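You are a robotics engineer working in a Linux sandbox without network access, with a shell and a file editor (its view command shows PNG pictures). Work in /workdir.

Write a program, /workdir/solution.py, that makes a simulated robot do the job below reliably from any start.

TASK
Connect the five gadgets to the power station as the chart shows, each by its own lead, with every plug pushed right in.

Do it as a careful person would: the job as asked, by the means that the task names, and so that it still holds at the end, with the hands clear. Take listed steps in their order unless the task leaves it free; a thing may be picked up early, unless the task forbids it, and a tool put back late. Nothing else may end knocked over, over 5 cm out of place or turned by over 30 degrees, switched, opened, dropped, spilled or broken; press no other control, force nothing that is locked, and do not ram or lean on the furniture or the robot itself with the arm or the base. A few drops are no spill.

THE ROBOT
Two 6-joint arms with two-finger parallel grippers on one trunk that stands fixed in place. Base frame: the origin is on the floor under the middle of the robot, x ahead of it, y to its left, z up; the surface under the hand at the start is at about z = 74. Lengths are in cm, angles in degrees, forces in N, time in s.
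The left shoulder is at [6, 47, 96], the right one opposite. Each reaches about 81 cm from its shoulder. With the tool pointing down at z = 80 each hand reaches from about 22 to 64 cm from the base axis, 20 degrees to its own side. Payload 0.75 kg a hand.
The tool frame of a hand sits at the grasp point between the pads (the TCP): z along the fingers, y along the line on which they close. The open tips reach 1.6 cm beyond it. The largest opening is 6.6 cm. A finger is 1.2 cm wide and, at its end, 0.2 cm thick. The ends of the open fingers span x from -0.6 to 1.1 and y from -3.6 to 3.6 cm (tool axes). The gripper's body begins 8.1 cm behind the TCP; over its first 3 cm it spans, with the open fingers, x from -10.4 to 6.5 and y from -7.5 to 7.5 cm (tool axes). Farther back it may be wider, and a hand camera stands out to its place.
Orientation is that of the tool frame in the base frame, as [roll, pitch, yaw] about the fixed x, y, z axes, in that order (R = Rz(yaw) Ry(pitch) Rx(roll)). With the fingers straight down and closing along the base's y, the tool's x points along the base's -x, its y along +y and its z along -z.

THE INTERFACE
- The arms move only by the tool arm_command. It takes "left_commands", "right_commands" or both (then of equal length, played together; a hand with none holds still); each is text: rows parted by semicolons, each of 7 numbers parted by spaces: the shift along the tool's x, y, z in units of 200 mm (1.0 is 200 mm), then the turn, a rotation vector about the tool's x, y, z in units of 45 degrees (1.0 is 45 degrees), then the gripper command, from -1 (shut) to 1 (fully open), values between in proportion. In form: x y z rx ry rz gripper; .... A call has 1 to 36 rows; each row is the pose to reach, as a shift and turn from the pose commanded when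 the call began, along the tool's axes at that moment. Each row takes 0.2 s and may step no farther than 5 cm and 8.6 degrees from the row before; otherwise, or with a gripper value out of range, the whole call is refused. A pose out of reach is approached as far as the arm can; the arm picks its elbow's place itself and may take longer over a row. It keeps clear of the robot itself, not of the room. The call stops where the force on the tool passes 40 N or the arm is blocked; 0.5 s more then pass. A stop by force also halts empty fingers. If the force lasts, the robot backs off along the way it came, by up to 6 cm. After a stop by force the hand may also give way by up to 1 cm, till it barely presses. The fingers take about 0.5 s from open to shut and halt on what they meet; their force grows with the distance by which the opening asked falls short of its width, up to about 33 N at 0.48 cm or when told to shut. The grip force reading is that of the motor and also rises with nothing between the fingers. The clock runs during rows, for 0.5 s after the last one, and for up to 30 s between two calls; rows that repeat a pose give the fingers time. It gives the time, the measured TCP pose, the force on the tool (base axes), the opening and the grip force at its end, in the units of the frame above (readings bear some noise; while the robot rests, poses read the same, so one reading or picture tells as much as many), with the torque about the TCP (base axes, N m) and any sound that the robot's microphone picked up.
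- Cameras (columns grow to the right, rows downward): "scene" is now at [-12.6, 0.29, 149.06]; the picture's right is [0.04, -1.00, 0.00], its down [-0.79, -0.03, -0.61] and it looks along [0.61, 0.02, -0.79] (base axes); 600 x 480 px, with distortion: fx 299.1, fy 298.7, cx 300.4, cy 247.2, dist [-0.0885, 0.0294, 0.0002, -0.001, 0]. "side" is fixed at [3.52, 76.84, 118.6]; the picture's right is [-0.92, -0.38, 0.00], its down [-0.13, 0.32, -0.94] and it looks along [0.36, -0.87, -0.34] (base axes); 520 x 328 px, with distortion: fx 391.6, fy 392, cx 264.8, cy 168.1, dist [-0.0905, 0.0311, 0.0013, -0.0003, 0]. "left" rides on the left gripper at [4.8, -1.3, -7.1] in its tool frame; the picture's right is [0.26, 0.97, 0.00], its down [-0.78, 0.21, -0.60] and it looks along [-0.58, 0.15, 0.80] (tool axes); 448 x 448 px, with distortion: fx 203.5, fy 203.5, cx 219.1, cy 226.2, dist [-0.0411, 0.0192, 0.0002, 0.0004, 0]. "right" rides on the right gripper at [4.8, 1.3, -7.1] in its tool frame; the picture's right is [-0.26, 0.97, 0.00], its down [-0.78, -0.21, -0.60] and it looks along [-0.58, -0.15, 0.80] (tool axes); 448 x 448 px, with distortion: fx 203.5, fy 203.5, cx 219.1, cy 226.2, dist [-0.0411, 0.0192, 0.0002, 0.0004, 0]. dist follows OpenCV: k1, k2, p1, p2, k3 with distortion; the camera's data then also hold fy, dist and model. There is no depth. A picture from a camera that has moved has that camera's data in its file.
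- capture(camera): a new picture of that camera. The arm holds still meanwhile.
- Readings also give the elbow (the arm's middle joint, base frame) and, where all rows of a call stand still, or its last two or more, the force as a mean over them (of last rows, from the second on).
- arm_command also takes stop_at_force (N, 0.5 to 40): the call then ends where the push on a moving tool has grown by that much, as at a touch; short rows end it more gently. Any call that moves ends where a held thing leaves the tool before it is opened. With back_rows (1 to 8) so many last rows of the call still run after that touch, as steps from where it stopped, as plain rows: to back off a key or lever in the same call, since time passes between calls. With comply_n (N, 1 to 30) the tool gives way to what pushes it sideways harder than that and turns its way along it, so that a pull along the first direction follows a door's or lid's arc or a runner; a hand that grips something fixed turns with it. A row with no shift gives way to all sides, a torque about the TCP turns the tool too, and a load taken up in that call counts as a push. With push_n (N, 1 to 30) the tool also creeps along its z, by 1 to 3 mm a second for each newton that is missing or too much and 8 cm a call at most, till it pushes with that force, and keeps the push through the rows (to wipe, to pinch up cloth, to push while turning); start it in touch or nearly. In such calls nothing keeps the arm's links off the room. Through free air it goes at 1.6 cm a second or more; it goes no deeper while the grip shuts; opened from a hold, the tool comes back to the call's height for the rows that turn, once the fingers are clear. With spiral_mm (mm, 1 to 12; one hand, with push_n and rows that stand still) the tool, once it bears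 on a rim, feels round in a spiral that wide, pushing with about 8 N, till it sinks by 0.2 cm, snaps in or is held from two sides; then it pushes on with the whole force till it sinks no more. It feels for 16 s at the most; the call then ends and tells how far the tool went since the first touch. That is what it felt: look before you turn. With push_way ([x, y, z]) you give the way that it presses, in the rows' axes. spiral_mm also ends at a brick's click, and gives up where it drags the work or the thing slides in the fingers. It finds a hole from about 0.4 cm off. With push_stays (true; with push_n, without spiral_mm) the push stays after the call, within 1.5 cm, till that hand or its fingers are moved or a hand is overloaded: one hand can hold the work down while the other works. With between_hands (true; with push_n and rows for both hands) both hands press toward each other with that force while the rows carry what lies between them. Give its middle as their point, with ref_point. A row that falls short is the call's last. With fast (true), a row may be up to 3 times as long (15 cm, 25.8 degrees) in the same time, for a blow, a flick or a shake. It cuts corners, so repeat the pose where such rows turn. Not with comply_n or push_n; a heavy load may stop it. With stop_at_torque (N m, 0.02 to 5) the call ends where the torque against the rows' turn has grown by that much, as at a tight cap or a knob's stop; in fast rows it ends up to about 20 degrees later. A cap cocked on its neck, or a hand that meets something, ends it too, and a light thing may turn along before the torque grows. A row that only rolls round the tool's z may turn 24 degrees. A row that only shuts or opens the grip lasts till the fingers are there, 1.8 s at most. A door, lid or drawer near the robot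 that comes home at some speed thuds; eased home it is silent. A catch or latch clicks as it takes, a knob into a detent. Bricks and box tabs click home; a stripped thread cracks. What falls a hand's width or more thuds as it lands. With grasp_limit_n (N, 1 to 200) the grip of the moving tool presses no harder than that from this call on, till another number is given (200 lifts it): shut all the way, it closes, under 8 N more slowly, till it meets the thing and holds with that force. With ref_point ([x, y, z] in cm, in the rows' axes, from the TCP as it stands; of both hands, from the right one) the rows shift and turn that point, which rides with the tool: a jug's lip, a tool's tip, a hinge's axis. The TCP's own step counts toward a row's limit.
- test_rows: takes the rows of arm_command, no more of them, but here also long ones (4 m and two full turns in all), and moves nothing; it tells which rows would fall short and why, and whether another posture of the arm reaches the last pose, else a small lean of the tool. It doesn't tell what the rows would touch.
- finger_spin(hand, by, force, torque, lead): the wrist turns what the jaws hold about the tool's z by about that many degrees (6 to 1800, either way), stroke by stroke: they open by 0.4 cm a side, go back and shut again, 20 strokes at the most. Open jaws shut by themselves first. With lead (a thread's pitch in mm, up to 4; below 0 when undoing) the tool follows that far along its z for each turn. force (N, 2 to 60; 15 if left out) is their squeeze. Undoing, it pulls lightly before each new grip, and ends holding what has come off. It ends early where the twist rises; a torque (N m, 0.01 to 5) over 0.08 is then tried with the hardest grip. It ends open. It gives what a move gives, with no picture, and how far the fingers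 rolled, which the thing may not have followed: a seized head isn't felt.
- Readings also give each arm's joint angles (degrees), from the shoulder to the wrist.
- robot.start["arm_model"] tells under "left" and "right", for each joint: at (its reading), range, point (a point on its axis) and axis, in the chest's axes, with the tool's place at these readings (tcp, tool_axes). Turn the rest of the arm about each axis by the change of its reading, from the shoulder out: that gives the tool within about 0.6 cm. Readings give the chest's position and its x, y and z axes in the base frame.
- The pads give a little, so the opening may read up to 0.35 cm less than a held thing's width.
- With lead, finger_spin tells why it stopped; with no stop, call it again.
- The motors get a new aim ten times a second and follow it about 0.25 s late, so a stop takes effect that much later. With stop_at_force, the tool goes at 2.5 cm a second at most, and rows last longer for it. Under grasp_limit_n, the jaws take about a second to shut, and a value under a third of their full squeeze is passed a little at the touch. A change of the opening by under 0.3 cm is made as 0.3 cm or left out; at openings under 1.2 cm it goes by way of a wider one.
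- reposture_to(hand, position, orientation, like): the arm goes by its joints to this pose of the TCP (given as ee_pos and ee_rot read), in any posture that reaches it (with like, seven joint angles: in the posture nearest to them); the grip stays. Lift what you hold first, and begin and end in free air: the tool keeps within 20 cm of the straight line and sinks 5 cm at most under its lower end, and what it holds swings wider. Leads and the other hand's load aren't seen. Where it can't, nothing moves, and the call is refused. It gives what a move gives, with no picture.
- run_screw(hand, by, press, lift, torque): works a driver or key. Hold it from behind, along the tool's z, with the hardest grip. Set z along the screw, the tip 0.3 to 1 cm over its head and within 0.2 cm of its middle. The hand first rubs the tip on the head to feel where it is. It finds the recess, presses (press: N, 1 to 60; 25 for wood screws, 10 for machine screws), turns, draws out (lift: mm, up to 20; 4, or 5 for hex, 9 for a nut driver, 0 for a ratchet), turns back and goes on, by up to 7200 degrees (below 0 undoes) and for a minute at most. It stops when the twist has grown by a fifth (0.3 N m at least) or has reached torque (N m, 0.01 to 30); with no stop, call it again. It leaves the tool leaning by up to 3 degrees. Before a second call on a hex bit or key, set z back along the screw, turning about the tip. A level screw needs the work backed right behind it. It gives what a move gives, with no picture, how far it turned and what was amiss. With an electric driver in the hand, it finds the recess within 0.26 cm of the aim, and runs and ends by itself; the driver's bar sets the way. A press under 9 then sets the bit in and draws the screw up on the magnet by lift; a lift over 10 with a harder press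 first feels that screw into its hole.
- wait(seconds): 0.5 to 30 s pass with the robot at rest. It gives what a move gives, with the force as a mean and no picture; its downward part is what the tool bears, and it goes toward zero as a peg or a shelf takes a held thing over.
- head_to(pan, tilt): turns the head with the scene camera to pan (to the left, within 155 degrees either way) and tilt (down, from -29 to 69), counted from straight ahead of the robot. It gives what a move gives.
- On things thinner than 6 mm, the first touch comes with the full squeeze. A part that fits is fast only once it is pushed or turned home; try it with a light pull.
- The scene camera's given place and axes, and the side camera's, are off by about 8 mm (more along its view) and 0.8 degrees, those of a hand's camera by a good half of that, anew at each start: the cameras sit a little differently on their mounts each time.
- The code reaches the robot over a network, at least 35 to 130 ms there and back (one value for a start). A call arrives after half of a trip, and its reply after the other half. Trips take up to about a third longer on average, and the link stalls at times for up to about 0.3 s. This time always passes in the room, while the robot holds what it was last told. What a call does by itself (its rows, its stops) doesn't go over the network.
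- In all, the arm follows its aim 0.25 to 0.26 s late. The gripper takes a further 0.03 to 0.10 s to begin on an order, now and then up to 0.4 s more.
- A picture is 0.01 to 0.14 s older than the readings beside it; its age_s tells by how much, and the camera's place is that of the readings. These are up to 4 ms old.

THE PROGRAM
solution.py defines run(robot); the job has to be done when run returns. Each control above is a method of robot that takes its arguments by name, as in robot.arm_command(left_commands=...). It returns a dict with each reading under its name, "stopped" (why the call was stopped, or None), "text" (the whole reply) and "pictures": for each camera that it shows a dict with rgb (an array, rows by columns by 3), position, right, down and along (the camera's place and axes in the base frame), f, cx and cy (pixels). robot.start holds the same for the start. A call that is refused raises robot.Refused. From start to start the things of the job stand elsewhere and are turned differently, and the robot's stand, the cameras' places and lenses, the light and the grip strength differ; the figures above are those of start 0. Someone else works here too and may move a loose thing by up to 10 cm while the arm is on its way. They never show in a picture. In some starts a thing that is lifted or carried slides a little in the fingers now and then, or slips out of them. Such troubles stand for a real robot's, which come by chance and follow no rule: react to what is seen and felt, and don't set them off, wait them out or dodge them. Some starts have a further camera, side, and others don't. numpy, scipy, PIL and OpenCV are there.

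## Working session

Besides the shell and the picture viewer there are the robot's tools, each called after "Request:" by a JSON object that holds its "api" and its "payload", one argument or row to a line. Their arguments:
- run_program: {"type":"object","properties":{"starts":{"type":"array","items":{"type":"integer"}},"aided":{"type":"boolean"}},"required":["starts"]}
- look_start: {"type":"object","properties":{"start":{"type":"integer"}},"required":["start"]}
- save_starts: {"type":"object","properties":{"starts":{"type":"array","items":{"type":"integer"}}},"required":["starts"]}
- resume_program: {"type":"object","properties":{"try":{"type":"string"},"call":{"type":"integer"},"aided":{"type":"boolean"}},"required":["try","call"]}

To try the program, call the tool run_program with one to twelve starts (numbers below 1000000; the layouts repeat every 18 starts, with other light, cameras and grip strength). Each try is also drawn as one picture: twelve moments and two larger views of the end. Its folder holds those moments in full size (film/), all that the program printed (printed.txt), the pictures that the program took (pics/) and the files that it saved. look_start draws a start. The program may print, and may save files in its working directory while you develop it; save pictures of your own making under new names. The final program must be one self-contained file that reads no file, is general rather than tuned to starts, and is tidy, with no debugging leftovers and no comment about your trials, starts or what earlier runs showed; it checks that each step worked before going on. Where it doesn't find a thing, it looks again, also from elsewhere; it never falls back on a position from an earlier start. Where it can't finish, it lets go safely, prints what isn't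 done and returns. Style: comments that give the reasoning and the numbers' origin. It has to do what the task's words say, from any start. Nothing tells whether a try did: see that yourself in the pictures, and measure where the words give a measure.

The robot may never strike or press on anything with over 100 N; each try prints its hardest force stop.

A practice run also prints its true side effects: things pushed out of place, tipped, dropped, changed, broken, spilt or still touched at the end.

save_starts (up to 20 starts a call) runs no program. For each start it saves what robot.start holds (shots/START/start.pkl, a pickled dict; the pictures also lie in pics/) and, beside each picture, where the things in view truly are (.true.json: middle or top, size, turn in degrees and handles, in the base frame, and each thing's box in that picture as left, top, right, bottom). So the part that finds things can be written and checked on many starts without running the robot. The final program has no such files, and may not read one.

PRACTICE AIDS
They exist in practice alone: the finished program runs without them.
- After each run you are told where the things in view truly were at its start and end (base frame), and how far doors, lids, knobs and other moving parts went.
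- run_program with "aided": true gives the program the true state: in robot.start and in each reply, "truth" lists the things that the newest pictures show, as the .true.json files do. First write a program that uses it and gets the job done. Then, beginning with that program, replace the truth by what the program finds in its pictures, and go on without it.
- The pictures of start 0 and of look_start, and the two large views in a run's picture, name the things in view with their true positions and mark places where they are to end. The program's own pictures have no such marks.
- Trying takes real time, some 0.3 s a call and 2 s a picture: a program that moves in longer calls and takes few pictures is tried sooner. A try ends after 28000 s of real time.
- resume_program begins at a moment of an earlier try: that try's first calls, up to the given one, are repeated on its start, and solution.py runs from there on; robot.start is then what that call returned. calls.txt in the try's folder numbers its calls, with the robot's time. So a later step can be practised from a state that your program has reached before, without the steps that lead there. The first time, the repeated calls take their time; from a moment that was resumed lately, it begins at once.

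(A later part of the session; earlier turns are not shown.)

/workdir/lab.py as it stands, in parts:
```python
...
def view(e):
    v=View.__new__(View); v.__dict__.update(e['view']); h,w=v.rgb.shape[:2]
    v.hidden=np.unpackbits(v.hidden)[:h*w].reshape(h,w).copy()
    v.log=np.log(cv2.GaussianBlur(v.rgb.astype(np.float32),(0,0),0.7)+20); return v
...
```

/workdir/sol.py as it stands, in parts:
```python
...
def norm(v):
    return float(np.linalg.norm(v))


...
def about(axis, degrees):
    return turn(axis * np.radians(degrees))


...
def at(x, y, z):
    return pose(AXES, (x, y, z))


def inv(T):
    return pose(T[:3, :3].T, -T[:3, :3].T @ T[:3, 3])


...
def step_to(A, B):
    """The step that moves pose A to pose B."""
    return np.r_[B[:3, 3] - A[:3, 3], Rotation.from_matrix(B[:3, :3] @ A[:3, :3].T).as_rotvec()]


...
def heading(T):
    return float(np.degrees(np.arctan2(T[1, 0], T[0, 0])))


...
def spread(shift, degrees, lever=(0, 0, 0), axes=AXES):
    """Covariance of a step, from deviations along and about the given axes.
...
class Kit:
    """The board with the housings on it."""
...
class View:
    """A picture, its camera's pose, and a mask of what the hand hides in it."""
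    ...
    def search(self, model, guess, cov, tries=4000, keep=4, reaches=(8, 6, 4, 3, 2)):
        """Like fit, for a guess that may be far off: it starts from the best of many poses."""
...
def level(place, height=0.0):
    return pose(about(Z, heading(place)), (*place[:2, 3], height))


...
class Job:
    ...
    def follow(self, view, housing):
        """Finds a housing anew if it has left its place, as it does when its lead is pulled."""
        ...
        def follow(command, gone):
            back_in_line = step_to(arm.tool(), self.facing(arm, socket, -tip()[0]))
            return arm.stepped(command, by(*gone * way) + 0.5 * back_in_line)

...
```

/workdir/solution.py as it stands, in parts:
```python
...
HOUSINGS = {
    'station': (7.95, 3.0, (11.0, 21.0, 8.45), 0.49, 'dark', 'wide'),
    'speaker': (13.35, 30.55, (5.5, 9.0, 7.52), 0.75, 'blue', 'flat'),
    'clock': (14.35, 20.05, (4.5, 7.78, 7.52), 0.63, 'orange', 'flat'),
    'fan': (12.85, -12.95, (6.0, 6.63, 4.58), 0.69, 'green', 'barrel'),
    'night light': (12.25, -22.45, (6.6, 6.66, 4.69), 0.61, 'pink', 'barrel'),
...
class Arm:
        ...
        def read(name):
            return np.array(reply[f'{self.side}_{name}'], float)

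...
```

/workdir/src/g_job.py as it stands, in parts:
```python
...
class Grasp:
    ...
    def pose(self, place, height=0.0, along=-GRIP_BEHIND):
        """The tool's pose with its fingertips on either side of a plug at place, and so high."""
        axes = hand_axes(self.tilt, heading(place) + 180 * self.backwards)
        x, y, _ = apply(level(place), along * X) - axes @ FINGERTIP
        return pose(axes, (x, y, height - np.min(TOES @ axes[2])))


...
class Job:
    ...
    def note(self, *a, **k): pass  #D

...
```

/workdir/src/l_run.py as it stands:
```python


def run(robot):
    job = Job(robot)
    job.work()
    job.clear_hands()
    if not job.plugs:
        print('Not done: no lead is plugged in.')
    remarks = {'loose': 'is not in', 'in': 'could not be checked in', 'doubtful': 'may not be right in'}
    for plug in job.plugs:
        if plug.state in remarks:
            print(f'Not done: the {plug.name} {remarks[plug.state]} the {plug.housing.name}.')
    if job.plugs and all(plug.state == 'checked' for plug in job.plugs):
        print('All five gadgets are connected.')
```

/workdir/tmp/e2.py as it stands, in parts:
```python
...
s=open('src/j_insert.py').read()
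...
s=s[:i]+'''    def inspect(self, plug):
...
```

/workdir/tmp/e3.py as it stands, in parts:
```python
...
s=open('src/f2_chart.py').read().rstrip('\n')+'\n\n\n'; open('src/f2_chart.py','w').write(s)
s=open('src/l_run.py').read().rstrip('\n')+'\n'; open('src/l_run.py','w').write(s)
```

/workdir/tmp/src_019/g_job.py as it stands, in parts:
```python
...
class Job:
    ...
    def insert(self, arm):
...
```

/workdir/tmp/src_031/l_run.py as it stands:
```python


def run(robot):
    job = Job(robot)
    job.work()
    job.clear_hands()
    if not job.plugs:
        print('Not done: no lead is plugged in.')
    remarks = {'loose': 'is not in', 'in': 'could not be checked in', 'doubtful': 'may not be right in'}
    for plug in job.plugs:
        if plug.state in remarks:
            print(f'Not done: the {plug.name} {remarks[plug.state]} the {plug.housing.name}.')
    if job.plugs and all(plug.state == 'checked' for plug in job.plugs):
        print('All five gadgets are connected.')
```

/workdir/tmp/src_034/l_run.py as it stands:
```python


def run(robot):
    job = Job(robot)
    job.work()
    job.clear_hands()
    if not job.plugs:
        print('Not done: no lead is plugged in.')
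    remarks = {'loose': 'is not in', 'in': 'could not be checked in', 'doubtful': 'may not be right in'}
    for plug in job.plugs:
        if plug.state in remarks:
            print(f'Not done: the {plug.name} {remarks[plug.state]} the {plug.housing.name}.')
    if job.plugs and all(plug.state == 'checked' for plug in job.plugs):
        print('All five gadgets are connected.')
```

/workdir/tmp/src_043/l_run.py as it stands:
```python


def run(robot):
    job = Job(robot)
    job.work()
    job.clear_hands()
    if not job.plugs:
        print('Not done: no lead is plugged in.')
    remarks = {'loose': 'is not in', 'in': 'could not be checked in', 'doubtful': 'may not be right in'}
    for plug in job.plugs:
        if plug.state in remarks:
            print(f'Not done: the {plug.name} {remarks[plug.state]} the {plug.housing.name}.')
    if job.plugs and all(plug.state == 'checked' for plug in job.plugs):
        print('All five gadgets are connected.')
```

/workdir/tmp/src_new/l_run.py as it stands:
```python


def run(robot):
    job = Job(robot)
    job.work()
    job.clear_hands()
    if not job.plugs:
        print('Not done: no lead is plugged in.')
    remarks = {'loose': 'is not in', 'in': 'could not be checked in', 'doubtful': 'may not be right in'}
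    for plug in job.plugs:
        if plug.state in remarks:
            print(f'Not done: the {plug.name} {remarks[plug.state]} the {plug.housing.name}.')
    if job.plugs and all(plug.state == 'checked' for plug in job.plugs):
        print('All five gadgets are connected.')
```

```bash
cd /workdir; cat src/g_job.py src/h_find.py src/i_grip.py
```

```text
# ------------------------------------------------------------------- the job

HEAD_POSES = ((0, 50), (-12, 42), (12, 46))     # pan and tilt; the others are for a second look
MOST_STEPS, MOST_SETBACKS = 80, 12              # ten plugs, some of them carried first, and retries
GRIP_BEHIND = 0.25          # fingertips behind the body's middle leave its front in view


class Grasp:
    """A way to take a plug: the arm, its tilt, and whether it comes from the nose's end."""

    def __init__(self, arm, tilt, backwards=False):
        self.arm, self.tilt, self.backwards = arm, tilt, backwards

    def pose(self, place, height=0.0, along=-GRIP_BEHIND):
        """The tool's pose with its fingertips on either side of a plug at place, and so high."""
        axes = hand_axes(self.tilt, heading(place) + 180 * self.backwards)
        x, y, _ = apply(level(place), along * X) - axes @ FINGERTIP
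        return pose(axes, (x, y, height - np.min(TOES @ axes[2])))


def footing(place, height=0.0):
    """The fingertips' x, y, z and yaw at a plug that lies at place."""
    return np.array([*place[:2, 3], height, heading(place)])


def hand_turn(plug, backwards):
    """What a grasp adds to the plug's footings. It is the same at both ends of a carry, or the
    hand would turn the plug the long way round and curl its cord."""
    return np.array([0, 0, 0, -180 * backwards * np.sign(winding(plug))])


class Job:
    def __init__(self, robot):
        self.robot, self.kit = robot, Kit()
        self.board = None       # the board's pose in the base frame
        self.drift = spread(0, 0)       # how far it may have slid since it was last seen
        self.head_error = None
        self.arms = [Arm(self, 'left'), Arm(self, 'right')]
        self.plugs = []
        self.room = None        # see room_map
        self.snaps = self.pops = 0      # a plug snaps as it goes home, and pops as it leaves

    def other(self, arm):
        return self.arms[arm is self.arms[0]]

    def call(self, control, **arguments):
        reply = getattr(self.robot, control)(**arguments)
        heard = ' '.join(row for row in reply['text'].splitlines() if row.startswith('heard'))
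        self.snaps += heard.count('snap')
        self.pops += heard.count('pop')
        return reply

    def picture(self, camera):
        return View(self.call('capture', camera=camera)['pictures'][camera])

    def note(self, *a, **k): pass  #D

    # -- finding the board and calibrating the arms on it

    def overview(self, head_poses=HEAD_POSES):
        """A picture from the head, with its camera placed by the board's edges."""
        for arm in self.arms:
            arm.park()
        height = TABLE_Z + BOARD_THICKNESS
        for pan, tilt in head_poses:
            self.call('head_to', pan=pan, tilt=tilt)
            view = self.picture('scene')
            found = None
            if self.board is not None:
                found = view.search(self.kit.edges, self.head_error @ self.board,
                                    spread(0.5, 0.4), 500, 1, (4, 3, 2))
            if found is None or found.share < 0.5:
                # The board may lie anywhere between the hands' reaches of 22 and 64 cm.
                found = view.search(self.kit.edges, at(41, 0, height),
                                    spread((7, 8, 0.6), (0.7, 0.7, 6)), 40000, 6)
            self.note('overview', found.agreeing, found.visible)
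            if found.share > 0.4:
                break
        else:
            raise Setback('the board with the station is not to be seen')
        view.camera = inv(found.pose) @ view.given
        seen = level(found.pose if self.board is None else inv(self.head_error) @ found.pose, height)
        if self.board is None:
            self.board, self.head_error = seen, found.pose @ inv(seen)
        elif norm(step_to(self.board, seen) * (1, 1, 0, 0, 0, 30)) > 0.7:
            self.note('board moved', step_to(self.board, seen))
            self.board, self.drift = seen, spread((0.3, 0.3, 0), (0, 0, 0.5))
        for housing in self.kit.housings:
            self.follow(view, housing)
        return view

    def follow(self, view, housing):
        """Finds a housing anew if it has left its place, as it does when its lead is pulled."""
        there = view.fit(housing.edges, housing.pose, spread((0.15, 0.15, 0.05), 0.3))
        self.note('housing', housing.name, there.agreeing, there.visible)
        if there.share < 0.75:
            found = view.search(housing.edges, housing.pose, spread((3, 1.5, 0.05), (0.3, 0.3, 8)))
            # From here a pixel is 0.3 cm; shifts under 1 cm are left to the hands' cameras.
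            far = norm(step_to(housing.pose, found.pose) * (1, 1, 0, 0, 0, 8)) > 1
            if far and found.share > max(there.share + 0.2, 0.6):
                housing.pose = level(found.pose)
                self.note('housing moved', housing.name, housing.pose[:2, 3], heading(housing.pose))

    def measure_camera(self, view, shift, degrees, far_off=True):
        """Finds a hand camera's pose from the board; the errors turn about the wrist."""
        cov = spread(shift, degrees, lever=-apply(view.tool, WRIST))
        found = (view.search if far_off else view.fit)(self.kit.edges, np.eye(4), cov)
        view.measured = inv(found.pose) @ view.camera
        return found

    def calibrate(self, arm):
        """The readings are 2 to 6 degrees off, and a socket allows 0.1 cm; the camera, which
        sees both the fingers and the housings, closes that gap."""
        self.other(arm).park()
        for x, y in ((-9, 22), (-4, 16), (-12, 28)):
            arm.move(pose(hand_axes(0), (x, y * arm.sign, 11)), opening=FULL_OPENING, pace=4)
            pair = [arm.look()]
            arm.set_opening(4.3)
            if arm.fit_mount(pair + [arm.look()]):
                break
        else:
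            raise Setback(f'the {arm.side} camera does not show its fingers clearly')
        views, good = [], []
        # x, y, z, tilt and yaw: high up at first, then spread over where the hand will work.
        for x, y, z, tilt, yaw in ((-5, 22, 14, 12, 0), (-4, 10, 11, 22, -8), (-2, 3, 7, 30, 0),
                                   (-8, 14, 7, 25, 25), (2, 19, 5.5, 15, 0), (1, 29, 6, 20, -12),
                                   (-6, 26, 9, 28, -30), (-1, 9, 6, 16, 0), (-4, -6, 6, 15, 0),
                                   (-2, -15, 7, 25, 0)):
            target = pose(hand_axes(tilt, yaw * arm.sign), (x, y * arm.sign, z))
            arm.move(arm.within_reach(target), opening=FULL_OPENING)
            view = arm.look()
            views.append(view)
            found = self.measure_camera(view, *((0.4, 1.2) if len(good) > 1 else (0.8, 3.0)))
            if found.share > 0.4 and found.agreeing > 50:
                good.append(view)
                arm.fit_errors(good)
        good = []
        for view in views:      # once more, now that the guesses are close
            arm.place_view(view)
            if self.measure_camera(view, 0.2, 0.6, far_off=False).share > 0.4:
                good.append(view)
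        if len(good) < 4 or np.sum(arm.fit_errors(good) < 5) < 4:
            raise Setback(f'the {arm.side} arm could not be calibrated')
        for view in good:
            arm.place_view(view)
            view.camera = view.measured
        return good

    def look(self, arm):
        """A hand picture, used first to follow the board, which creeps under hard pushes."""
        view = arm.look()
        self.hide_plugged(view)
        self.drift = self.drift + spread((0.02, 0.02, 0), (0, 0, 0.02))
        cov = self.drift + spread(0.06, 0.25, lever=-view.camera[:3, 3])
        if self.drift[0, 0] > 0.15 ** 2:
            found = view.search(self.kit.edges, np.eye(4), cov, 1000, 2, (5, 3, 2))
        else:
            found = view.fit(self.kit.edges, np.eye(4), cov)
        self.note('board', found.agreeing, found.visible, step_to(np.eye(4), found.pose) * (1, 1, 1, 57, 57, 57))
        if found.agreeing > 40 and found.share > 0.35:
            gain = self.drift @ np.linalg.inv(cov)
            step = gain @ step_to(np.eye(4), found.pose)
            self.board = self.board @ moved(np.eye(4), step * (1, 1, 0, 0, 0, 1))
            self.drift = self.drift - gain @ (cov - found.cov) @ gain.T
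        arm.place_view(view)
        return view

    def hide_plugged(self, view):
        for plug in self.plugs:
            if plug.state != 'loose':
                plug.hide_in(view, plug.home, 3)


    # -- finding plugs

    def survey(self):
        """Rough places of the loose plugs from the head. Returns all likely ones by colour."""
        view = self.overview()
        to_camera = inv(view.camera)
        trunk = box_corners(np.array([TRUNK_SHADOW - 10, 0, self.board[2, 3]]), (20, 100, 0))
        view.hide(apply(to_camera @ inv(self.board), trunk), 0)
        for arm in self.arms:
            view.hide(apply(to_camera @ arm.tool(), np.vstack([PALM, box_corners(Z, (2, 8, 2))])), 4)
        self.room = room_map(view, self.kit)
        self.hide_plugged(view)
        colours, places = Colours(view, self.kit), {}
        for colour in LEADS:
            loose = [p for p in self.plugs if p.colour == colour and p.state == 'loose']
            if not loose:
                continue
            patches = spot_plugs(colours, colour, [p.kind for p in loose], (-5, 0), 45)
            places[colour] = [p[0].pose[:2, 3] for p in patches if p[0].score > 0.35]
            for plug, sighting in match(loose, patches, 0.45, 0.3):
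                if plug.pose is None or norm((sighting.pose - plug.pose)[:2, 3]) > 1.5:
                    plug.pose = sighting.pose
        self.note('survey', view=view)
        return places

    def look_at(self, place):
        """Holds the fingertips of the arm that reaches best 7 cm over a place, and looks."""
        over = at(min(place[0], 2), place[1], 0)

        def trouble(choice):
            arm, target = choice
            return max(norm(arm.to_shoulder(apply(target, WRIST))), LONGEST_REACH - 3) + arm.parked / 2

        arm, target = min(((arm, Grasp(arm, tilt).pose(over, 7, 0)) for tilt in (15, 25)
                           for arm in self.arms), key=trouble)
        self.travel(arm, arm.within_reach(target), opening=FULL_OPENING)
        return self.look(arm)

    def spot(self, view, plug, middle, half):
        """Looks for the plug around middle, noting its mate too if that shows."""
        self.hide_plugged(view)
        colours = Colours(view, self.kit)
        ends = [p for p in (plug, plug.mate) if p.state == 'loose']
        patches = spot_plugs(colours, plug.colour, [p.kind for p in ends], middle, half)
        for patch in patches: self.note('patch', [(s.kind, round(float(s.score), 2)) for s in patch], patch[0].pose[:3, 3], heading(patch[0].pose))  #D
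        # A plug in the open scores 0.8 or more; one that cords hide in part scores less.
        found = dict(match(ends, patches, max(0.6 - 0.07 * plug.setbacks, 0.45), 0.15))
        for end, sighting in found.items():
            if end is plug or sighting.score > 0.7:
                end.pose = sighting.pose
        self.note('spot', view=view, plug=plug)
        return colours if plug in found else None

    def find(self, plug):
        """Looks where the plug was, then where the head sees its colour, then everywhere."""
        def places():
            if plug.pose is not None:
                yield plug.pose[:2, 3]
            yield from self.survey()[plug.colour]
            yield from itertools.product((0, -11), (30, 15, 0, -15, -30))

        looked = []
        for place in places():
            while all(norm(np.subtract(place, p)) > 3 for p in looked):
                looked.append(place)
                if self.spot(self.look_at(place), plug, place, 10):
                    if norm(plug.pose[:2, 3] - place) <= 3:
                        return
                    place = plug.pose[:2, 3]    # from aside, a raised cord can pass for a plug
        plug.pose = None
        raise Setback(f'the {plug.name} is not to be seen')

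    # -- taking and leaving a plug

    def travel(self, arm, target, **how):
        """Up, across and down, keeping short of the housings."""
        self.other(arm).park()
        arm.rise()
        way = [arm.raised(T) for T in ([target] if arm.parked else [arm.tool(), target])]
        if len(way) == 2 and abs(way[0][1, 3] - way[1][1, 3]) > 4:
            way[1:1] = [at(min(2 - T[0, 3], 0), 0, 0) @ T for T in way]
        yaws = [np.degrees(np.arctan2(-T[0, 1], T[1, 1])) for T in (arm.tool(), target)]
        if abs(yaws[0] - yaws[1]) > 150:        # the last joint must turn by way of its middle
            middle = len(way) // 2
            way.insert(middle, arm.within_reach(pose(hand_axes(0, np.mean(yaws)), way[middle][:3, 3])))
        arm.move(*way, target, **how)

    def hover(self, grasp, plug):
        """Looks at the plug from just above it. Returns the cords that lie near it."""
        before = plug.pose
        self.travel(grasp.arm, grasp.pose(plug.pose, 4.5), opening=FULL_OPENING)
        colours = self.spot(self.look(grasp.arm), plug, plug.pose[:2, 3], 3)
        change = inv(level(before)) @ level(plug.pose)
        if not colours or norm(change[:2, 3]) > 1.5 or abs(heading(change)) > 25:
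            raise Setback(f'the {plug.name} no longer lies as it did')
        return cords_near(colours, plug)

    def straddle(self, grasp, plug, along=-GRIP_BEHIND, low=0.2):
        """Lowers the open fingers round the plug, to about low over the board."""
        arm = grasp.arm
        arm.move(grasp.pose(plug.pose, 3, along), opening=plug.width + 2 * FINGER_PLAY)
        arm.nudge(grasp.pose(plug.pose, 2, along))
        view = arm.look()
        found = view.fit(plug.edges(), plug.pose, lying_spread(plug.pose, 0.15, 3))
        self.note('low', found.agreeing, found.visible, step_to(plug.pose, found.pose) * (1, 1, 1, 57, 57, 57), view=view, plug=plug)
        if found.share < 0.25:
            raise Setback(f'the {plug.name} no longer lies as it did')
        plug.pose = found.pose
        for height in (1.3, low + 0.4, low, low, low - 0.1):
            arm.nudge(grasp.pose(plug.pose, height, along))
            if arm.toe_height() < low + 0.1:
                break

    def grip(self, grasp, plug):
        """Takes the plug by its sides, level and with its underside even with the fingertips.

        A picture can tell neither its pitch nor its height well enough, and its cord may
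        hold it tilted. So it is first held lightly, and pressed flat as the fingers slide down.
        Returns how it sits in the fingers: 'flat', 'askew' or 'on edge'.
        """
        arm = grasp.arm
        self.straddle(grasp, plug)
        above = arm.toe_height()  #D
        arm.set_opening(0, grasp_limit_n=3)
        light = arm.gap  #D
        if arm.gap > plug.width + 0.07:
            # Its cord has rolled it, and the pads hold it across two corners. From higher up
            # they meet only the upper one, and push the plug flat.
            arm.set_opening(plug.width + 2 * FINGER_PLAY)
            arm.move(grasp.pose(plug.pose, 6))      # the way down takes up the shoulder's slack
            self.straddle(grasp, plug, low=0.6)
            arm.set_opening(0, grasp_limit_n=3)
            self.note('regrip', plug.name, light, arm.gap, arm.toe_height())
        if arm.gap < plug.height - 0.2:         # the pads read 0.1 cm less than they hold
            raise Setback(f'the fingers missed the {plug.name}')
        floor = arm.touch_down()
        # A cord that is pinched with the plug shows far more in the light grip than in the hard.
        excess = arm.gap - plug.width
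        if excess > 0.25:
            raise Setback(f'the fingers close on more than the {plug.name}')
        arm.set_opening(0, grasp_limit_n=200)
        self.note('grip', above, floor, arm.toe_height(), light, arm.gap)
        tool = arm.tool()
        middle = apply(tool, apply(inv(tool), plug.pose[:3, 3]) * (1, 0, 1))
        across = -tool[:3, 1] if grasp.backwards else tool[:3, 1]
        ahead = unit(np.cross(across, Z))
        lies = pose(np.c_[ahead, across, np.cross(ahead, across)],
                    (*middle[:2], floor + plug.height / 2))
        if not plug.height - 0.2 < arm.gap < plug.width + 0.1:
            raise Setback(f'the fingers closed to {arm.gap:.2f} cm on the {plug.name}')
        arm.plug, arm.held = plug, inv(tool) @ lies
        plug.side, plug.mate.side = side_of(plug), -side_of(plug)
        if abs(arm.gap - plug.held_gap) < 0.08 and excess < 0.1:
            return 'flat'
        return 'on edge' if plug.kind != 'barrel' and arm.gap < plug.height + 0.05 else 'askew'

    def tip_over(self, grasp, plug):
        """Lets go of a plug with the hand rolled by 40 degrees; it topples from 32 on.

        This is done well short of the housings, and the other way if its cord turns it back.
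        """
        arm, (x, y, _) = grasp.arm, plug.pose[:3, 3]
        place = pose(about(Z, np.clip(heading(plug.pose), -20, 20)), (min(x, -5), y, 0))
        lean = np.sign(place[:3, 1] @ arm.to_shoulder(place[:3, 3])) * (-1) ** plug.tipped
        plug.tipped += 1
        upright = Grasp(arm, min(grasp.tilt, 15), grasp.backwards).pose(place)
        axes = about(place[:3, 0], -40 * lean) @ upright[:3, :3]
        target = arm.within_reach(pose(axes, place[:3, 3] + 1.5 * Z - axes @ FINGERTIP))
        self.travel(arm, at(0, 0, 2) @ target, pace=2)
        arm.reach(target)
        plug.pose, arm.plug, arm.held = lying(plug.kind, *place[:2, 3], heading(place)), None, None
        arm.set_opening(2.4)
        arm.shift(by(*-5 * axes[:, 2]), pace=1)

    def drag(self, grasp, plug, cords):
        """Draws a plug 3.5 cm away from the cords at it, by its freest part, be that the sleeve."""
        arm, start = grasp.arm, level(plug.pose)

        def gain(shift):
            target = grasp.pose(start @ at(*shift), 0.6)
            possible = (norm(arm.to_shoulder(apply(target, WRIST))) < LONGEST_REACH + 1
                        and self.kit.clear_of(target, 4) and on_board(apply(start, shift), 2.5))
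            return 10 * possible + np.mean(
                [clearance(cords, share * shift[:2], (1.8, plug.width / 2)) for share in (.3, .6, 1)])

        shift = max((about(Z, a) @ (3.5 * X) for a in range(0, 360, 20)), key=gain)
        along = max((-2, -0.8, 0.5), key=lambda x: clearance(cords, (x, 0), plug.finger_room))
        self.note('drag', plug.name, along, shift)
        self.straddle(grasp, plug, along)
        arm.set_opening(0, grasp_limit_n=12)
        arm.shift(by(*start[:3, :3] @ shift + 0.4 * Z), pace=1)
        arm.set_opening(plug.width + 2 * FINGER_PLAY, grasp_limit_n=200)
        plug.pose = start @ at(*shift) @ inv(start) @ plug.pose

    def pick(self, grasp, plug):
        """A cord that got between the fingers would be carried off and pulled from its socket."""
        plug.tried.append((grasp.arm.side, plug.pose[:2, 3]))
        cords = self.hover(grasp, plug)
        free = clearance(cords, (-GRIP_BEHIND, 0), plug.finger_room)
        self.note('cords', plug.name, free)
        if free < 0 and plug.dragged < 3:
            plug.dragged += 1
            self.drag(grasp, plug, cords)
            raise Setback(f'a cord lay against the {plug.name}')
        return self.grip(grasp, plug)

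    def see_held(self, arm, view, along, with_nose=True):
        """Refines the held plug's place along the fingers, and makes sure it has not slid."""
        plug = arm.plug
        if abs(arm.gap - plug.held_gap) > 0.15:
            raise Setback(f'the {plug.name} slipped in the fingers')
        guess = view.tool @ arm.held
        arm.hide_fingers(view, [-arm.sign])     # the other finger is behind the plug
        rear = box_corners(np.array([-1.9, 0, -0.2]), (1.4, plug.width, plug.height - 0.4))
        view.hide(apply(inv(view.camera) @ guess, rear), 4, 0)
        model, axes = plug.edges(with_nose), guess[:3, :3]
        found = view.fit(model, guess, spread((along, 0.03, 0.01), (0.3, 0.3, 0.6), axes=axes))
        # The pads set it sideways better than the picture can tell.
        arm.held = arm.held @ at(np.clip((inv(guess) @ found.pose)[0, 3], -0.2, 0.2), 0, 0)
        # Left free, the fit of a plug that sits well wanders by few pixels or gains few edges.
        free = view.search(model, found.pose, spread((0.4, 0.03, 0.3), (0.5, 8, 0.6), axes=axes),
                           2000, 3, (4, 3, 2))
        ends = [view.pixels(apply(f.pose, [plug.tip, -plug.tip])) for f in (found, free)]
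        self.note('held', found.agreeing, free.agreeing, found.visible, np.abs(ends[0] - ends[1]).max(), step_to(guess, found.pose) * (1, 1, 1, 57, 57, 57), view=view, plug=plug, held=arm.held)
        slid = np.abs(ends[0] - ends[1]).max() > 7 and free.agreeing >= found.agreeing + 12
        # It is then taken anew. Should the picture keep objecting, every third grip is trusted.
        if slid and plug.setbacks % 3 < 2:
            raise Setback(f'the {plug.name} seems to have slid in the fingers')

    def put_down(self, arm, place):
        def tool_for(height):
            return level(place, height + arm.plug.height / 2) @ inv(arm.held)

        self.travel(arm, tool_for(2.5), pace=2)
        for height in (1, 0.15):
            arm.nudge(tool_for(height))
        self.release(arm)

    def release(self, arm):
        plug = arm.plug
        plug.pose = arm.tool() @ arm.held
        arm.plug = arm.held = None
        arm.set_opening(plug.width + 1.3)
        arm.rise()
```

```bash
cd /workdir; cat src/j_insert.py; cat build.py; cat tmp/e4.py | head -5
```

```text
    # -- plugging in

    def see_socket(self, view, plug, socket, cov, far_off=False):
        """Improves a socket's pose and its covariance by a hand's picture."""
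        self.hide_plugged(view)
        cov = cov + spread((0.025, 0.025, 0.005), 0.15, lever=socket[:3, 3] - view.camera[:3, 3])
        found = view.fit(plug.socket_edges, socket, cov)
        if far_off or found.share < 0.5:
            found = max(found, view.search(plug.socket_edges, socket, cov), key=lambda f: f.agreeing)
        self.note('socket', found.agreeing, found.visible, step_to(plug.socket, found.pose) * (1, 1, 1, 57, 57, 57), np.sqrt(np.diag(found.cov)[:3]), view=view, plug=plug, socket=found.pose)
        return found if found.share > 0.3 else Fit(socket, cov, 0, found.visible)

    def visit_socket(self, grasp, plug, short=3):
        """Holds the open hand so far short of the socket and finds it. Returns the picture too."""
        over = grasp.pose(plug.socket, plug.socket[2, 3] + 3, -short)
        self.travel(grasp.arm, over, opening=FULL_OPENING)
        view = self.look(grasp.arm)
        for shift, yaw in ((0.22, 1), (1.5, 6)):
            cov = self.drift + spread((shift, shift, 0.22), (0.3, 0.3, yaw))
            found = self.see_socket(view, plug, plug.socket, cov, far_off=True)
            if found.share > 0.45:
                break
        if not found.agreeing:
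            raise Setback(f'the {plug.housing.name} is not where it was')
        if norm(step_to(plug.socket, found.pose) * (1, 1, 0, 0, 0, 20)) > 0.6:
            plug.housing.pose = level(found.pose @ inv(plug.socket) @ plug.housing.pose)
            self.note('housing moved', plug.housing.name, plug.housing.pose[:2, 3], heading(plug.housing.pose))
        return view, found.pose

    def feel_socket(self, grasp, plug):
        """The socket's pose, with its height taken from touching the board in front of it.

        Looking down at 45 degrees, the camera can hardly tell lower from farther.
        """
        arm, (_, socket) = grasp.arm, self.visit_socket(grasp, plug)
        spots = [level(socket) @ at(x, y, 0) for y in (0, 1, -1, 2.5, -2.5) for x in (-2.5, -4, -6)]
        spot = spots[np.argmax(np.minimum(self.room(np.array(spots)[:, :2, 3]), 1.6))]
        arm.move(grasp.pose(spot, 5, 0), grasp.pose(spot, 2.5, 0), opening=0.5)
        for height in (1.3, 0.5):
            arm.nudge(grasp.pose(spot, height, 0))
        height = arm.touch_down() + plug.socket[2, 3]
        self.note('floor', spot[:2, 3] - socket[:2, 3], height - plug.socket[2, 3], height - socket[2, 3])
        # If the two disagree by a cord's thickness, the fingers were on a cord.
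        return level(socket, height if height < socket[2, 3] + 0.35 else socket[2, 3])

    @staticmethod
    def facing(arm, socket, short, up=0.0):
        """The tool's pose with the plug's tip so far short of a socket and above its axis."""
        return level(socket, socket[2, 3] + up) @ at(-short - arm.plug.tip[0], 0, 0) @ inv(arm.held)

    def approach(self, arm, socket):
        """Brings the plug up to the socket, looking at both. Returns the socket's pose."""
        plug, height = arm.plug, socket[2, 3]
        arm.move(self.facing(arm, socket, 6.5, 3), self.facing(arm, socket, 5.5, 1.2), pace=1.5)
        cov, fits = spread((0.15, 0.15, 0.03), (0.3, 0.3, 0.7)), []
        for short in (4.2, 2.8, 1.6):
            arm.reach(self.facing(arm, socket, short), 0.3)
            view = arm.look()
            plug.hide_in(view, view.tool @ arm.held)
            fits.append(self.see_socket(view, plug, socket, cov))
            socket, cov = fits[-1].pose, fits[-1].cov
            self.see_held(arm, view, 0.02, short > 3)
            if len(fits) > 1 and all(f.visible > 15 and not f.agreeing for f in fits[-2:]):
                raise Setback(f'the {plug.housing.name} is not where it was')
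        return level(socket, height)

    def line_up(self, arm, socket):
        """Brings the plug's tip to the socket's mouth, always moving forward, so that no joint
        has slack to take up when the push begins."""
        for short in (1.2, 0.9, 0.65, 0.4) + (0.15,) * 6:
            # Steps that go only part of the way sideways average out the motors' scatter.
            arm.nudge(self.facing(arm, socket, short), np.array([1, .7, .7, .7, .7, .7]))
            tip = apply(inv(socket) @ arm.tool() @ arm.held, arm.plug.tip)
            if short < 0.4 and np.all(np.abs(tip[1:]) < 0.08):
                break

    def push(self, arm, socket, hardest=33, begun=False):
        """Feeds the nose in with up to 8 N, then presses it home in ever harder pulses.

        Returns 'home', 'missed' (the nose is on the rim), 'stuck' (it is partly in) or
        'wrenched' (the plug has turned in the fingers).
        """
        plug, snaps, way = arm.plug, self.snaps, socket[:3, 0]

        def tip():
            return apply(inv(socket) @ arm.tool() @ arm.held, plug.tip)

        def wrenched():
            return norm(tip()[1:]) > 0.4 or tip()[0] > plug.nose[0] + 1

        def lead(force):
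            return arm.give(arm.held[:3, 3], force * way)

        def follow(command, gone):
            back_in_line = step_to(arm.tool(), self.facing(arm, socket, -tip()[0]))
            return arm.stepped(command, by(*gone * way) + 0.5 * back_in_line)

        depth = tip()[0] + 0.15
        arm.shift(by(*0.25 * way))
        pressing, steady = 0, arm.command
        for force in (2, 4, 6) + (8,) * 12:
            gone, depth = tip()[0] - depth, tip()[0]
            self.note('push', pressing, tip(), step_to(arm.tool(), self.facing(arm, socket, 0))[3:] * 57)
            if (force == pressing and gone < 0.2) or wrenched() or self.snaps > snaps:
                break
            steady = arm.stepped(follow(steady, max(gone, 0)), lead(force - pressing))
            pressing = force
            arm.send([steady], rest=3)
        first = depth
        self.drift = self.drift + spread((0.2, 0.1, 0), (0, 0, 0.2))
        for force in range(15, hardest + 1, 3):
            # A nose that has found its socket goes on by 0.08 cm or more between 8 and 18 N.
            # One on the rim does not, and more force would only shove the board.
            missed = not begun and (first < EASY_DEPTH[plug.kind] - 0.5
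                                     or (force > 18 and depth < first + 0.07))
            if self.snaps > snaps or missed or wrenched():
                break
            peak = arm.stepped(steady, lead(force - pressing))
            if not arm.send([peak] * 3 + [steady], pace=4.9, rest=1) and self.snaps == snaps:
                self.note('stop', force, tip())
                if tip()[0] < first - 0.3:      # after the force stop, the robot has backed off
                    return 'missed'
                arm.send([steady], pace=0.7)
            gone, depth = tip()[0] - depth, tip()[0]
            self.note('push', force, tip(), step_to(arm.tool(), self.facing(arm, socket, 0))[3:] * 57)
            steady = follow(steady, gone)
        result = 'wrenched' if wrenched() else 'missed' if missed or depth < 0.3 else 'stuck'
        arm.send([arm.stepped(steady, -lead(pressing))], rest=2)
        result = 'home' if self.snaps > snaps else result
        self.note('result', plug.name, result, view=arm.look(), plug=plug, held=arm.held)
        return result

    def insert(self, arm, socket):
        plug = arm.plug
        arm.rise()
        self.see_held(arm, arm.look(), 0.2)
        self.travel(arm, self.facing(arm, socket, 6.5, 3), pace=2)
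        # A nose that is a little low rides up into the socket; one that is high wedges.
        for aside, up in ((0, -0.06), (0, 0.08), (0, -0.2), (0.14, -0.06), (-0.14, -0.06)):
            socket = self.approach(arm, socket)
            aim = socket @ at(0, aside, up)
            self.line_up(arm, aim)
            self.note('aim', plug.name, aside, up, socket[:3, 3], arm.gap, view=(v := arm.look()), plug=plug, held=arm.held)
            result = self.push(arm, aim)
            if result == 'stuck':       # in a slack grip, the socket sets the plug straight
                arm.set_opening(0, grasp_limit_n=1)
                arm.set_opening(0, grasp_limit_n=200)
                result = self.push(arm, aim, begun=True)
            if result == 'home':
                plug.state, plug.setbacks = 'in', 0
                return self.release(arm)
            for _ in range(3):
                arm.shift(by(*-0.55 * socket[:3, 0]))
            if result != 'missed':
                break
        raise Setback(f'the {plug.name} did not go into its socket')

    def inspect(self, plug):
        """Looks at a plug that should be in, and pushes it back if it has worked out a little."""
        grasp = self.easiest([self.strain_inserting(arm, plug) for arm in self.arms])
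        for short in (3, 1.6):      # a doubtful look is repeated from more nearly above
            view, socket = self.visit_socket(grasp, plug, short)
            grasp.arm.place_view(view)
            home = socket @ at(-BODY_LENGTH / 2, 0, 0)
            play = spread((0.3, 0.03, 0.02), (1, 1, 7), lever=-1.5 * home[:3, 0], axes=home[:3, :3])
            found = view.search(plug.edges(False), home, play, 2000, 4, (4, 3, 2))
            out = -apply(inv(socket) @ found.pose, BODY_LENGTH / 2 * X)[0]
            self.note('inspect', plug.name, found.agreeing, found.visible, out, heading(inv(home) @ found.pose), view=view, plug=plug, socket=socket)
            # Over a third of the edges agree where there is a plug, under a fifth where there
            # is none. The picture tells the depth to about 0.15 cm.
            if found.share > 0.3 and out < 0.2:
                plug.state = 'checked'
                return
        if found.share <= 0.3:
            plug.state, plug.pose = 'loose', None
        elif plug.pushed_again == 2:
            plug.state = 'doubtful'
        else:
            self.push_again(grasp, plug, socket, out)

    def push_again(self, grasp, plug, socket, out):
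        """Grips in line with the socket, which sets a skewed plug straight, and presses."""
        arm, there = grasp.arm, socket @ at(-BODY_LENGTH / 2 - out, 0, 0)
        plug.pushed_again += 1
        self.note('push again', plug.name, out)
        underside = there[2, 3] - plug.height / 2
        # Half the room between two ports' plugs on either side.
        arm.move(grasp.pose(there, underside + 2.5), opening=plug.width + 2.1)
        for over in (1.3, 0.5, 0):
            arm.reach(grasp.pose(there, underside + over))
        arm.set_opening(0)
        arm.plug, arm.held = plug, inv(arm.tool()) @ there
        self.push(arm, socket, hardest=9 + 9 * plug.pushed_again, begun=True)
        self.release(arm)

import glob,sys,re
src=''.join(open(f).read() for f in sorted(glob.glob('/workdir/src/[a-y]*_*.py'),key=lambda f:f.replace('_',' ')))
open('/workdir/sol.py','w').write(src)
def strip(src):
    out=[l for l in src.split('\n') if not l.rstrip().endswith('#D') and not re.match(r'\s*self\.(job\.)?note\(',l)]
    s='\n'.join(out)
    s=re.sub(r'\n{4,}','\n\n\n',s); s=re.sub(r'\n{3,}(?=    )','\n\n',s)
    return s
open('/workdir/final.py','w').write(strip(src))
if len(sys.argv)>1:
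    if sys.argv[1]=='final': open('/workdir/solution.py','w').write(strip(src))
    else: open('/workdir/solution.py','w').write(src+''.join(open('/workdir/hooks/'+n+'.py').read() for n in sys.argv[1:]))
import sys; sys.path.insert(0,'tmp'); from ed import sub
sub('f_plug.py','''    plug.hide_in(view, plug.pose, 4)
    (others, cells), (own, _) = (colours.from_above(colours.cords(leads), plug.pose[:2, 3], 6, per_cm)
                                 for leads in (set(LEADS) - {plug.colour}, [plug.colour]))
    view.hidden = hidden
```

```bash
cd /workdir; cat > tmp/e5.py <<'EOF'
import sys; sys.path.insert(0,'tmp'); from ed import sub
sub('g_job.py','''        if there.share < 0.75:
            found = view.search(housing.edges, housing.pose, spread((3, 1.5, 0.05), (0.3, 0.3, 8)))
            # From here a pixel is 0.3 cm; shifts under 1 cm are left to the hands' cameras.
            far = norm(step_to(housing.pose, found.pose) * (1, 1, 0, 0, 0, 8)) > 1
            if far and found.share > max(there.share + 0.2, 0.6):
                housing.pose = level(found.pose)
                self.note('housing moved', housing.name, housing.pose[:2, 3], heading(housing.pose))
''','''        for below, shift, yaw, tries in ((0.75, (3, 1.5), 8, 4000), (0.45, (8, 6), 30, 40000)):
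            if there.share >= below:
                return
            cov = spread((*shift, 0.05), (0.3, 0.3, yaw))
            found = view.search(housing.edges, housing.pose, cov, tries)
            # From here a pixel is 0.3 cm; shifts under 1 cm are left to the hands' cameras.
            far = norm(step_to(housing.pose, found.pose) * (1, 1, 0, 0, 0, 8)) > 1
            if far and found.share > max(there.share + 0.2, 0.6):
                housing.pose = level(found.pose)
                self.note('housing moved', housing.name, housing.pose[:2, 3], heading(housing.pose))
                return
''')
EOF
python3 tmp/e5.py; python3 build.py; cat py; ls runs/043_start7213 | head; ls runs/043_start7213/pics | tail -5; cat hooks/main.py; sed -n 1,60p hooks/rec.py
```

```text
#!/bin/sh
PYTHONPATH=$PYTHONPATH:/workdir exec python3 "$@"
calls.txt
film
film.png
pics
printed.txt
solution.py
992_left.png
995_scene.json
995_scene.png
997_left.json
997_left.png

def run(robot):
    t0=time.time()
    job=restore(robot)[0] if RESUME else Job(Rec(robot))
    try:
        job.work()
        job.clear_hands()
    finally:
        dump(job); print(*SEQ); print('real',round(time.time()-t0),'sim',job.robot.t,'calls',job.robot.n,'home',sum(p.state=='checked' for p in job.plugs))

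# ---- development hooks
import pickle, time
np.set_printoptions(precision=2,suppress=True,linewidth=170)
class Rec:
    def __init__(s,robot): s.r=robot; s.start=robot.start; s.truth={}; s.fresh={}; s.n=0; s.t=0; s.Refused=robot.Refused; s.take(robot.start)
    def take(s,o):
        if 'truth' in o: s.fresh={t['name']:t for t in o['truth']}; s.truth.update(s.fresh)
        s.t=o.get('time',s.t)
    def __getattr__(s,k):
        f=getattr(s.r,k)
        def g(**kw):
            o=f(**kw); s.n+=1
            if k=='capture': s.take(o)
            s.t=o.get('time',s.t)
            if o.get('stopped'): print(f'[{s.n}] STOP',o['stopped'][:400],file=LOGF)
            for l in o['text'].split('\n'):
                if 'heard' in l or 'out of reach' in l: print(f'[{s.n}]',l[:170],file=LOGF)
                if 'heard' in l and 'snap' not in l: print(f'  [{s.n}]',l[:100])
            return o
        return g
VIEWS=[];SEQ=[]
def truth_board(job):
    if 'charging board' not in job.robot.truth: return job.board
    b=job.robot.truth['charging board']; return pose(about(Z,(b['yaw']+180)%180-90),(*b['centre'][:2],74.9))
def truth_in_board(job,name,fresh=True):
    t=(job.robot.fresh if fresh else job.robot.truth).get(name)
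    if t is None: return None
    T=inv(truth_board(job))@pose(about(Z,t['yaw']+90),t['centre']); return T,t
def keep(job,view,tag,**kw):
    d=dict(view.__dict__); d.pop('log',None); d['hidden']=np.packbits(d['hidden'])
    VIEWS.append(dict(tag=tag,n=job.robot.n,view=d,truth=dict(job.robot.fresh),tboard=truth_board(job) if job.robot.truth else None,**kw))
def dump(job):
    pickle.dump((VIEWS,[(a.errors,a.mount) for a in job.arms]),open('views.pkl','wb'))
LOGF=open('log.txt','w')
def note(self,*a,view=None,plug=None,**kw):
    a=[np.round(x,2) if isinstance(x,(float,np.floating)) else x for x in a]
    if view is not None:
        arm=[x for x in self.arms if not x.parked]
        keep(self,view,a[0],plug=plug and plug.name,kind=plug and plug.kind,mount=arm[0].mount if arm else None,side=arm[0].side if arm else None,board=self.board,ppose=plug and plug.pose,seated=[(p.colour,p.kind,p.housing.name,p.port) for p in self.plugs if p.state!='loose'],**kw)
        r=plug and self.robot.truth and truth_in_board(self,plug.name)
        if r and a[0] in('spot','low') and plug.pose is not None: a+=['err',(plug.pose-r[0])[:3,3],round((heading(plug.pose)-heading(r[0])+90)%180-90),r[1]['tilt'],r[1]['foot_top_z']]
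        if r and 'held' in kw: T=view.tool@kw['held']; a+=['err',(T-r[0])[:3,3],round(np.degrees(np.arccos(T[2,0]))-r[1]['tilt'],1)]
        if a[0]=='survey':
            a+=[' | '.join(f"{p.name[:2]}{p.kind[0]} {p.pose[0,3]:.0f},{p.pose[1,3]:.0f} {heading(p.pose):.0f}" for p in self.plugs if p.state=='loose' and p.pose is not None)]
            if self.robot.truth: a+=['B',truth_board(self)[:2,3],round(heading(truth_board(self)))]
    print(f'[{self.robot.n}]',*a,file=LOGF,flush=True)
    if a[0] in ('board moved','housing moved','drag','push again','regrip') or (a[0]=='result' and a[2]!='home'): print(f'[{self.robot.n}]',*a[:3])
    if a[0] in('direct','carry'): SEQ.append(a[1][0]+a[1].split()[1][0]+('' if a[0]=='direct' else '~'))
Job.note=note

CK={}
def state(job):
    g=lambda o,ks:{k:getattr(o,k) for k in ks}
    return dict(job=g(job,('board','drift','head_error','snaps','pops')),arms=[g(a,('errors','mount','given_mount','command','opening','parked','model','chest','shoulder','held'))|{'plug':a.plug and a.plug.name} for a in job.arms],
      housings=[h.pose for h in job.kit.housings],plugs=[{k:v for k,v in p.__dict__.items() if k not in('housing','mate')}|{'housing':p.housing.name} for p in job.plugs])
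def checkpoint(job,**kw):
    CK[job.robot.n]=pickle.dumps(state(job)|kw); pickle.dump(CK,open('ck.pkl','wb')); print(f'[{job.robot.n}] CK',kw,file=LOGF,flush=True)
def restore(robot):
    st=pickle.loads(RESUME[1]); robot.start['arm_model']={s:a['model'] for s,a in zip(('left','right'),st['arms'])}
```

```bash
cd /workdir; cat > tmp/fol.py <<'EOF'
import sys,glob,json,time
from sol import *
from PIL import Image
def load(f):
    d=json.load(open(f[:-4]+'.json')); d['rgb']=np.array(Image.open(f).convert('RGB')); 
    if 'f' not in d: d['f']=d['fx']
    return View(d)
class J(Job):
    def __init__(s): s.kit=Kit(); s.log=[]
    def note(s,*a,**k): s.log.append(a)
for run in sys.argv[1:]:
    fs=sorted(glob.glob(f'runs/{run}/pics/*_scene.png'),key=lambda f:int(f.split('/')[-1].split('_')[0]))
    j=J(); last=None
    for f in fs[1:]:
        v=load(f)
        found=v.search(j.kit.edges,last,spread(0.5,0.4),500,1,(4,3,2)) if last is not None else None
        if found is None or found.share<0.5: found=v.search(j.kit.edges,at(41,0,74.9),spread((7,8,0.6),(0.7,0.7,6)),40000,6)
        last=found.pose
        v.camera=inv(found.pose)@v.given
        j.log=[]; t=time.time()
        for h in j.kit.housings: j.follow(v,h)
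        sh=[round(a[2]/max(a[3],1),2) for a in j.log if a[0]=='housing']
        mv=[a[1:] for a in j.log if a[0]!='housing']
        if mv or min(sh)<0.6: print(f,round(found.share,2),sh,mv,round(time.time()-t,1))
EOF
./py tmp/fol.py 043_start7213 2>&1 | head -30
```

```text
runs/043_start7213/pics/005_scene.png 0.82 [0.87, 0.86, 0.76, 0.86, 0.79, 0.58] [] 0.1
runs/043_start7213/pics/067_scene.png 0.82 [0.87, 0.88, 0.79, 0.86, 0.74, 0.53] [] 0.2
runs/043_start7213/pics/094_scene.png 0.81 [0.87, 0.88, 0.73, 0.88, 0.76, 0.55] [] 0.2
runs/043_start7213/pics/124_scene.png 0.81 [0.87, 0.86, 0.74, 0.86, 0.79, 0.55] [] 0.2
runs/043_start7213/pics/150_scene.png 0.81 [0.87, 0.88, 0.74, 0.88, 0.74, 0.58] [] 0.2
runs/043_start7213/pics/207_scene.png 0.81 [0.86, 0.86, 0.74, 0.88, 0.76, 0.55] [] 0.2
runs/043_start7213/pics/260_scene.png 0.8 [0.85, 0.86, 0.74, 0.86, 0.76, 0.55] [] 0.2
runs/043_start7213/pics/283_scene.png 0.81 [0.86, 0.86, 0.74, 0.83, 0.79, 0.55] [] 0.2
runs/043_start7213/pics/335_scene.png 0.79 [0.82, 0.9, 0.74, 0.83, 0.76, 0.55] [] 0.2
runs/043_start7213/pics/358_scene.png 0.78 [0.83, 0.88, 0.74, 0.81, 0.79, 0.53] [] 0.2
runs/043_start7213/pics/408_scene.png 0.79 [0.85, 0.9, 0.77, 0.81, 0.79, 0.58] [] 0.1
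runs/043_start7213/pics/458_scene.png 0.8 [0.85, 0.88, 0.74, 0.88, 0.76, 0.53] [] 0.2
runs/043_start7213/pics/508_scene.png 0.79 [0.81, 0.88, 0.79, 0.88, 0.76, 0.55] [] 0.1
runs/043_start7213/pics/557_scene.png 0.79 [0.81, 0.81, 0.81, 0.83, 0.76, 0.55] [] 0.1
runs/043_start7213/pics/579_scene.png 0.79 [0.81, 0.81, 0.84, 0.81, 0.76, 0.55] [] 0.1
runs/043_start7213/pics/628_scene.png 0.8 [0.81, 0.81, 0.81, 0.83, 0.81, 0.55] [] 0.1
runs/043_start7213/pics/650_scene.png 0.8 [0.8, 0.79, 0.82, 0.81, 0.79, 0.55] [] 0.1
runs/043_start7213/pics/675_scene.png 0.78 [0.82, 0.79, 0.77, 0.83, 0.76, 0.58] [] 0.1
runs/043_start7213/pics/707_scene.png 0.78 [0.81, 0.76, 0.77, 0.81, 0.76, 0.55] [] 0.1
runs/043_start7213/pics/764_scene.png 0.78 [0.81, 0.79, 0.76, 0.81, 0.79, 0.55] [] 0.1
runs/043_start7213/pics/790_scene.png 0.79 [0.81, 0.76, 0.77, 0.81, 0.76, 0.58] [] 0.1
runs/043_start7213/pics/816_scene.png 0.78 [0.82, 0.79, 0.76, 0.81, 0.74, 0.53] [] 0.1
runs/043_start7213/pics/836_scene.png 0.78 [0.82, 0.81, 0.77, 0.81, 0.81, 0.58] [] 0.1
runs/043_start7213/pics/863_scene.png 0.79 [0.82, 0.79, 0.77, 0.81, 0.81, 0.55] [] 0.1
runs/043_start7213/pics/894_scene.png 0.64 [0.7, 0.81, 0.0, 0.81, 0.81, 0.55] [] 0.6
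runs/043_start7213/pics/942_scene.png 0.63 [0.73, 0.71, 0.0, 0.81, 0.81, 0.53] [] 0.7
runs/043_start7213/pics/965_scene.png 0.66 [0.86, 0.74, 0.0, 0.81, 0.81, 0.5] [] 0.6
runs/043_start7213/pics/970_scene.png 0.66 [0.83, 0.76, 0.0, 0.81, 0.81, 0.55] [] 0.6
runs/043_start7213/pics/975_scene.png 0.65 [0.85, 0.79, 0.0, 0.81, 0.81, 0.53] [] 0.5
runs/043_start7213/pics/980_scene.png 0.66 [0.86, 0.74, 0.0, 0.81, 0.81, 0.53] [] 0.5
```

```bash
cd /workdir; cat > tmp/e6.py <<'EOF'
import sys; sys.path.insert(0,'tmp'); from ed import sub
sub('g_job.py','''        for below, shift, yaw, tries in ((0.75, (3, 1.5), 8, 4000), (0.45, (8, 6), 30, 40000)):
            if there.share >= below:
                return
            cov = spread((*shift, 0.05), (0.3, 0.3, yaw))
            found = view.search(housing.edges, housing.pose, cov, tries)
            # From here a pixel is 0.3 cm; shifts under 1 cm are left to the hands' cameras.
            far = norm(step_to(housing.pose, found.pose) * (1, 1, 0, 0, 0, 8)) > 1
            if far and found.share > max(there.share + 0.2, 0.6):
                housing.pose = level(found.pose)
                self.note('housing moved', housing.name, housing.pose[:2, 3], heading(housing.pose))
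                return
''','''        if there.share >= 0.75:
            return
        near = spread((3, 1.5, 0.05), (0.3, 0.3, 8))
        guesses = [housing.pose]
        if there.share < 0.3:       # it is right out of its cradle, and may have swung round
            guesses += [housing.pose @ pose(about(Z, yaw), (x, y, 0)) for x, y, yaw in
                        itertools.product((-4, -10), range(-9, 10, 3), range(-60, 61, 20))]
        found = max((view.search(housing.edges, T, near, keep=2) for T in guesses),
                    key=lambda f: f.share)
        # From here a pixel is 0.3 cm; shifts under 1 cm are left to the hands' cameras.
        far = norm(step_to(housing.pose, found.pose) * (1, 1, 0, 0, 0, 8)) > 1
        if far and found.share > max(there.share + 0.2, 0.6):
            housing.pose = level(found.pose)
            self.note('housing moved', housing.name, housing.pose[:2, 3], heading(housing.pose))
''')
EOF
python3 tmp/e6.py; python3 build.py; ./py tmp/fol.py 043_start7213 2>&1 | tail -12; cat runs/043_start7213/printed.txt | sort | uniq -c
```

```text
runs/043_start7213/pics/1080_scene.png 0.76 [0.85, 0.76, 0.77, 0.81, 0.79, 0.47] [] 0.1
runs/043_start7213/pics/1085_scene.png 0.76 [0.83, 0.76, 0.76, 0.81, 0.79, 0.53] [] 0.1
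runs/043_start7213/pics/1090_scene.png 0.75 [0.86, 0.76, 0.76, 0.81, 0.79, 0.55] [] 0.1
runs/043_start7213/pics/1095_scene.png 0.76 [0.86, 0.79, 0.76, 0.81, 0.76, 0.5] [] 0.1
runs/043_start7213/pics/1100_scene.png 0.76 [0.86, 0.71, 0.77, 0.81, 0.81, 0.53] [] 0.1
runs/043_start7213/pics/1105_scene.png 0.75 [0.85, 0.76, 0.76, 0.81, 0.81, 0.53] [] 0.1
runs/043_start7213/pics/1110_scene.png 0.77 [0.85, 0.74, 0.76, 0.81, 0.81, 0.5] [] 0.1
runs/043_start7213/pics/1115_scene.png 0.77 [0.86, 0.76, 0.76, 0.81, 0.79, 0.55] [] 0.1
runs/043_start7213/pics/1120_scene.png 0.74 [0.85, 0.71, 0.76, 0.81, 0.76, 0.55] [] 0.1
runs/043_start7213/pics/1125_scene.png 0.75 [0.85, 0.76, 0.76, 0.81, 0.79, 0.53] [] 0.1
runs/043_start7213/pics/1130_scene.png 0.76 [0.85, 0.76, 0.76, 0.81, 0.74, 0.53] [] 0.1
runs/043_start7213/pics/1135_scene.png 0.77 [0.86, 0.76, 0.77, 0.81, 0.81, 0.53] [] 0.1
      1 Not done: the purple small plug could not be checked in the battery.
      1 Not done: the purple wide plug could not be checked in the station.
      1 Not done: the white small plug could not be checked in the clock.
      1 Setback: a cord lay against the white small plug.
     36 Setback: the clock is not where it was.
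      3 Setback: the fingers close on more than the purple small plug.
      1 Setback: the purple small plug no longer lies as it did.
      1 Setback: the white small plug seems to have slid in the fingers.
```

```bash
cd /workdir; ./py tmp/fol.py 043_start7213 2>&1 | grep -v "\[\]"
```

```text
runs/043_start7213/pics/894_scene.png 0.64 [0.7, 0.81, 0.0, 0.81, 0.81, 0.55] [('clock', array([ 2.87416713, 14.80230579]), 38.81677139475663)] 5.7
runs/043_start7213/pics/965_scene.png 0.69 [0.83, 0.79, 0.24, 0.79, 0.81, 0.5] [('clock', array([ 0.93598571, 17.38499961]), 46.52015192260334)] 5.7
```

```bash
cd /workdir; cat > tmp/e7.py <<'EOF'
import sys; sys.path.insert(0,'tmp'); from ed import sub
sub('l_run.py','''    if job.plugs and all(''','''    for gadget in job.kit.gadgets:
        if norm(gadget.pose[:2, 3] - HOUSINGS[gadget.name][:2]) > 5:
            print(f'Amiss: the {gadget.name} is out of its cradle.')
    if job.plugs and all(''')
EOF
python3 tmp/e7.py; python3 build.py rec main; python3 -c "import ast;ast.parse(open('solution.py').read())"; cp -r src tmp/src_046
```

```text
(no output)
```

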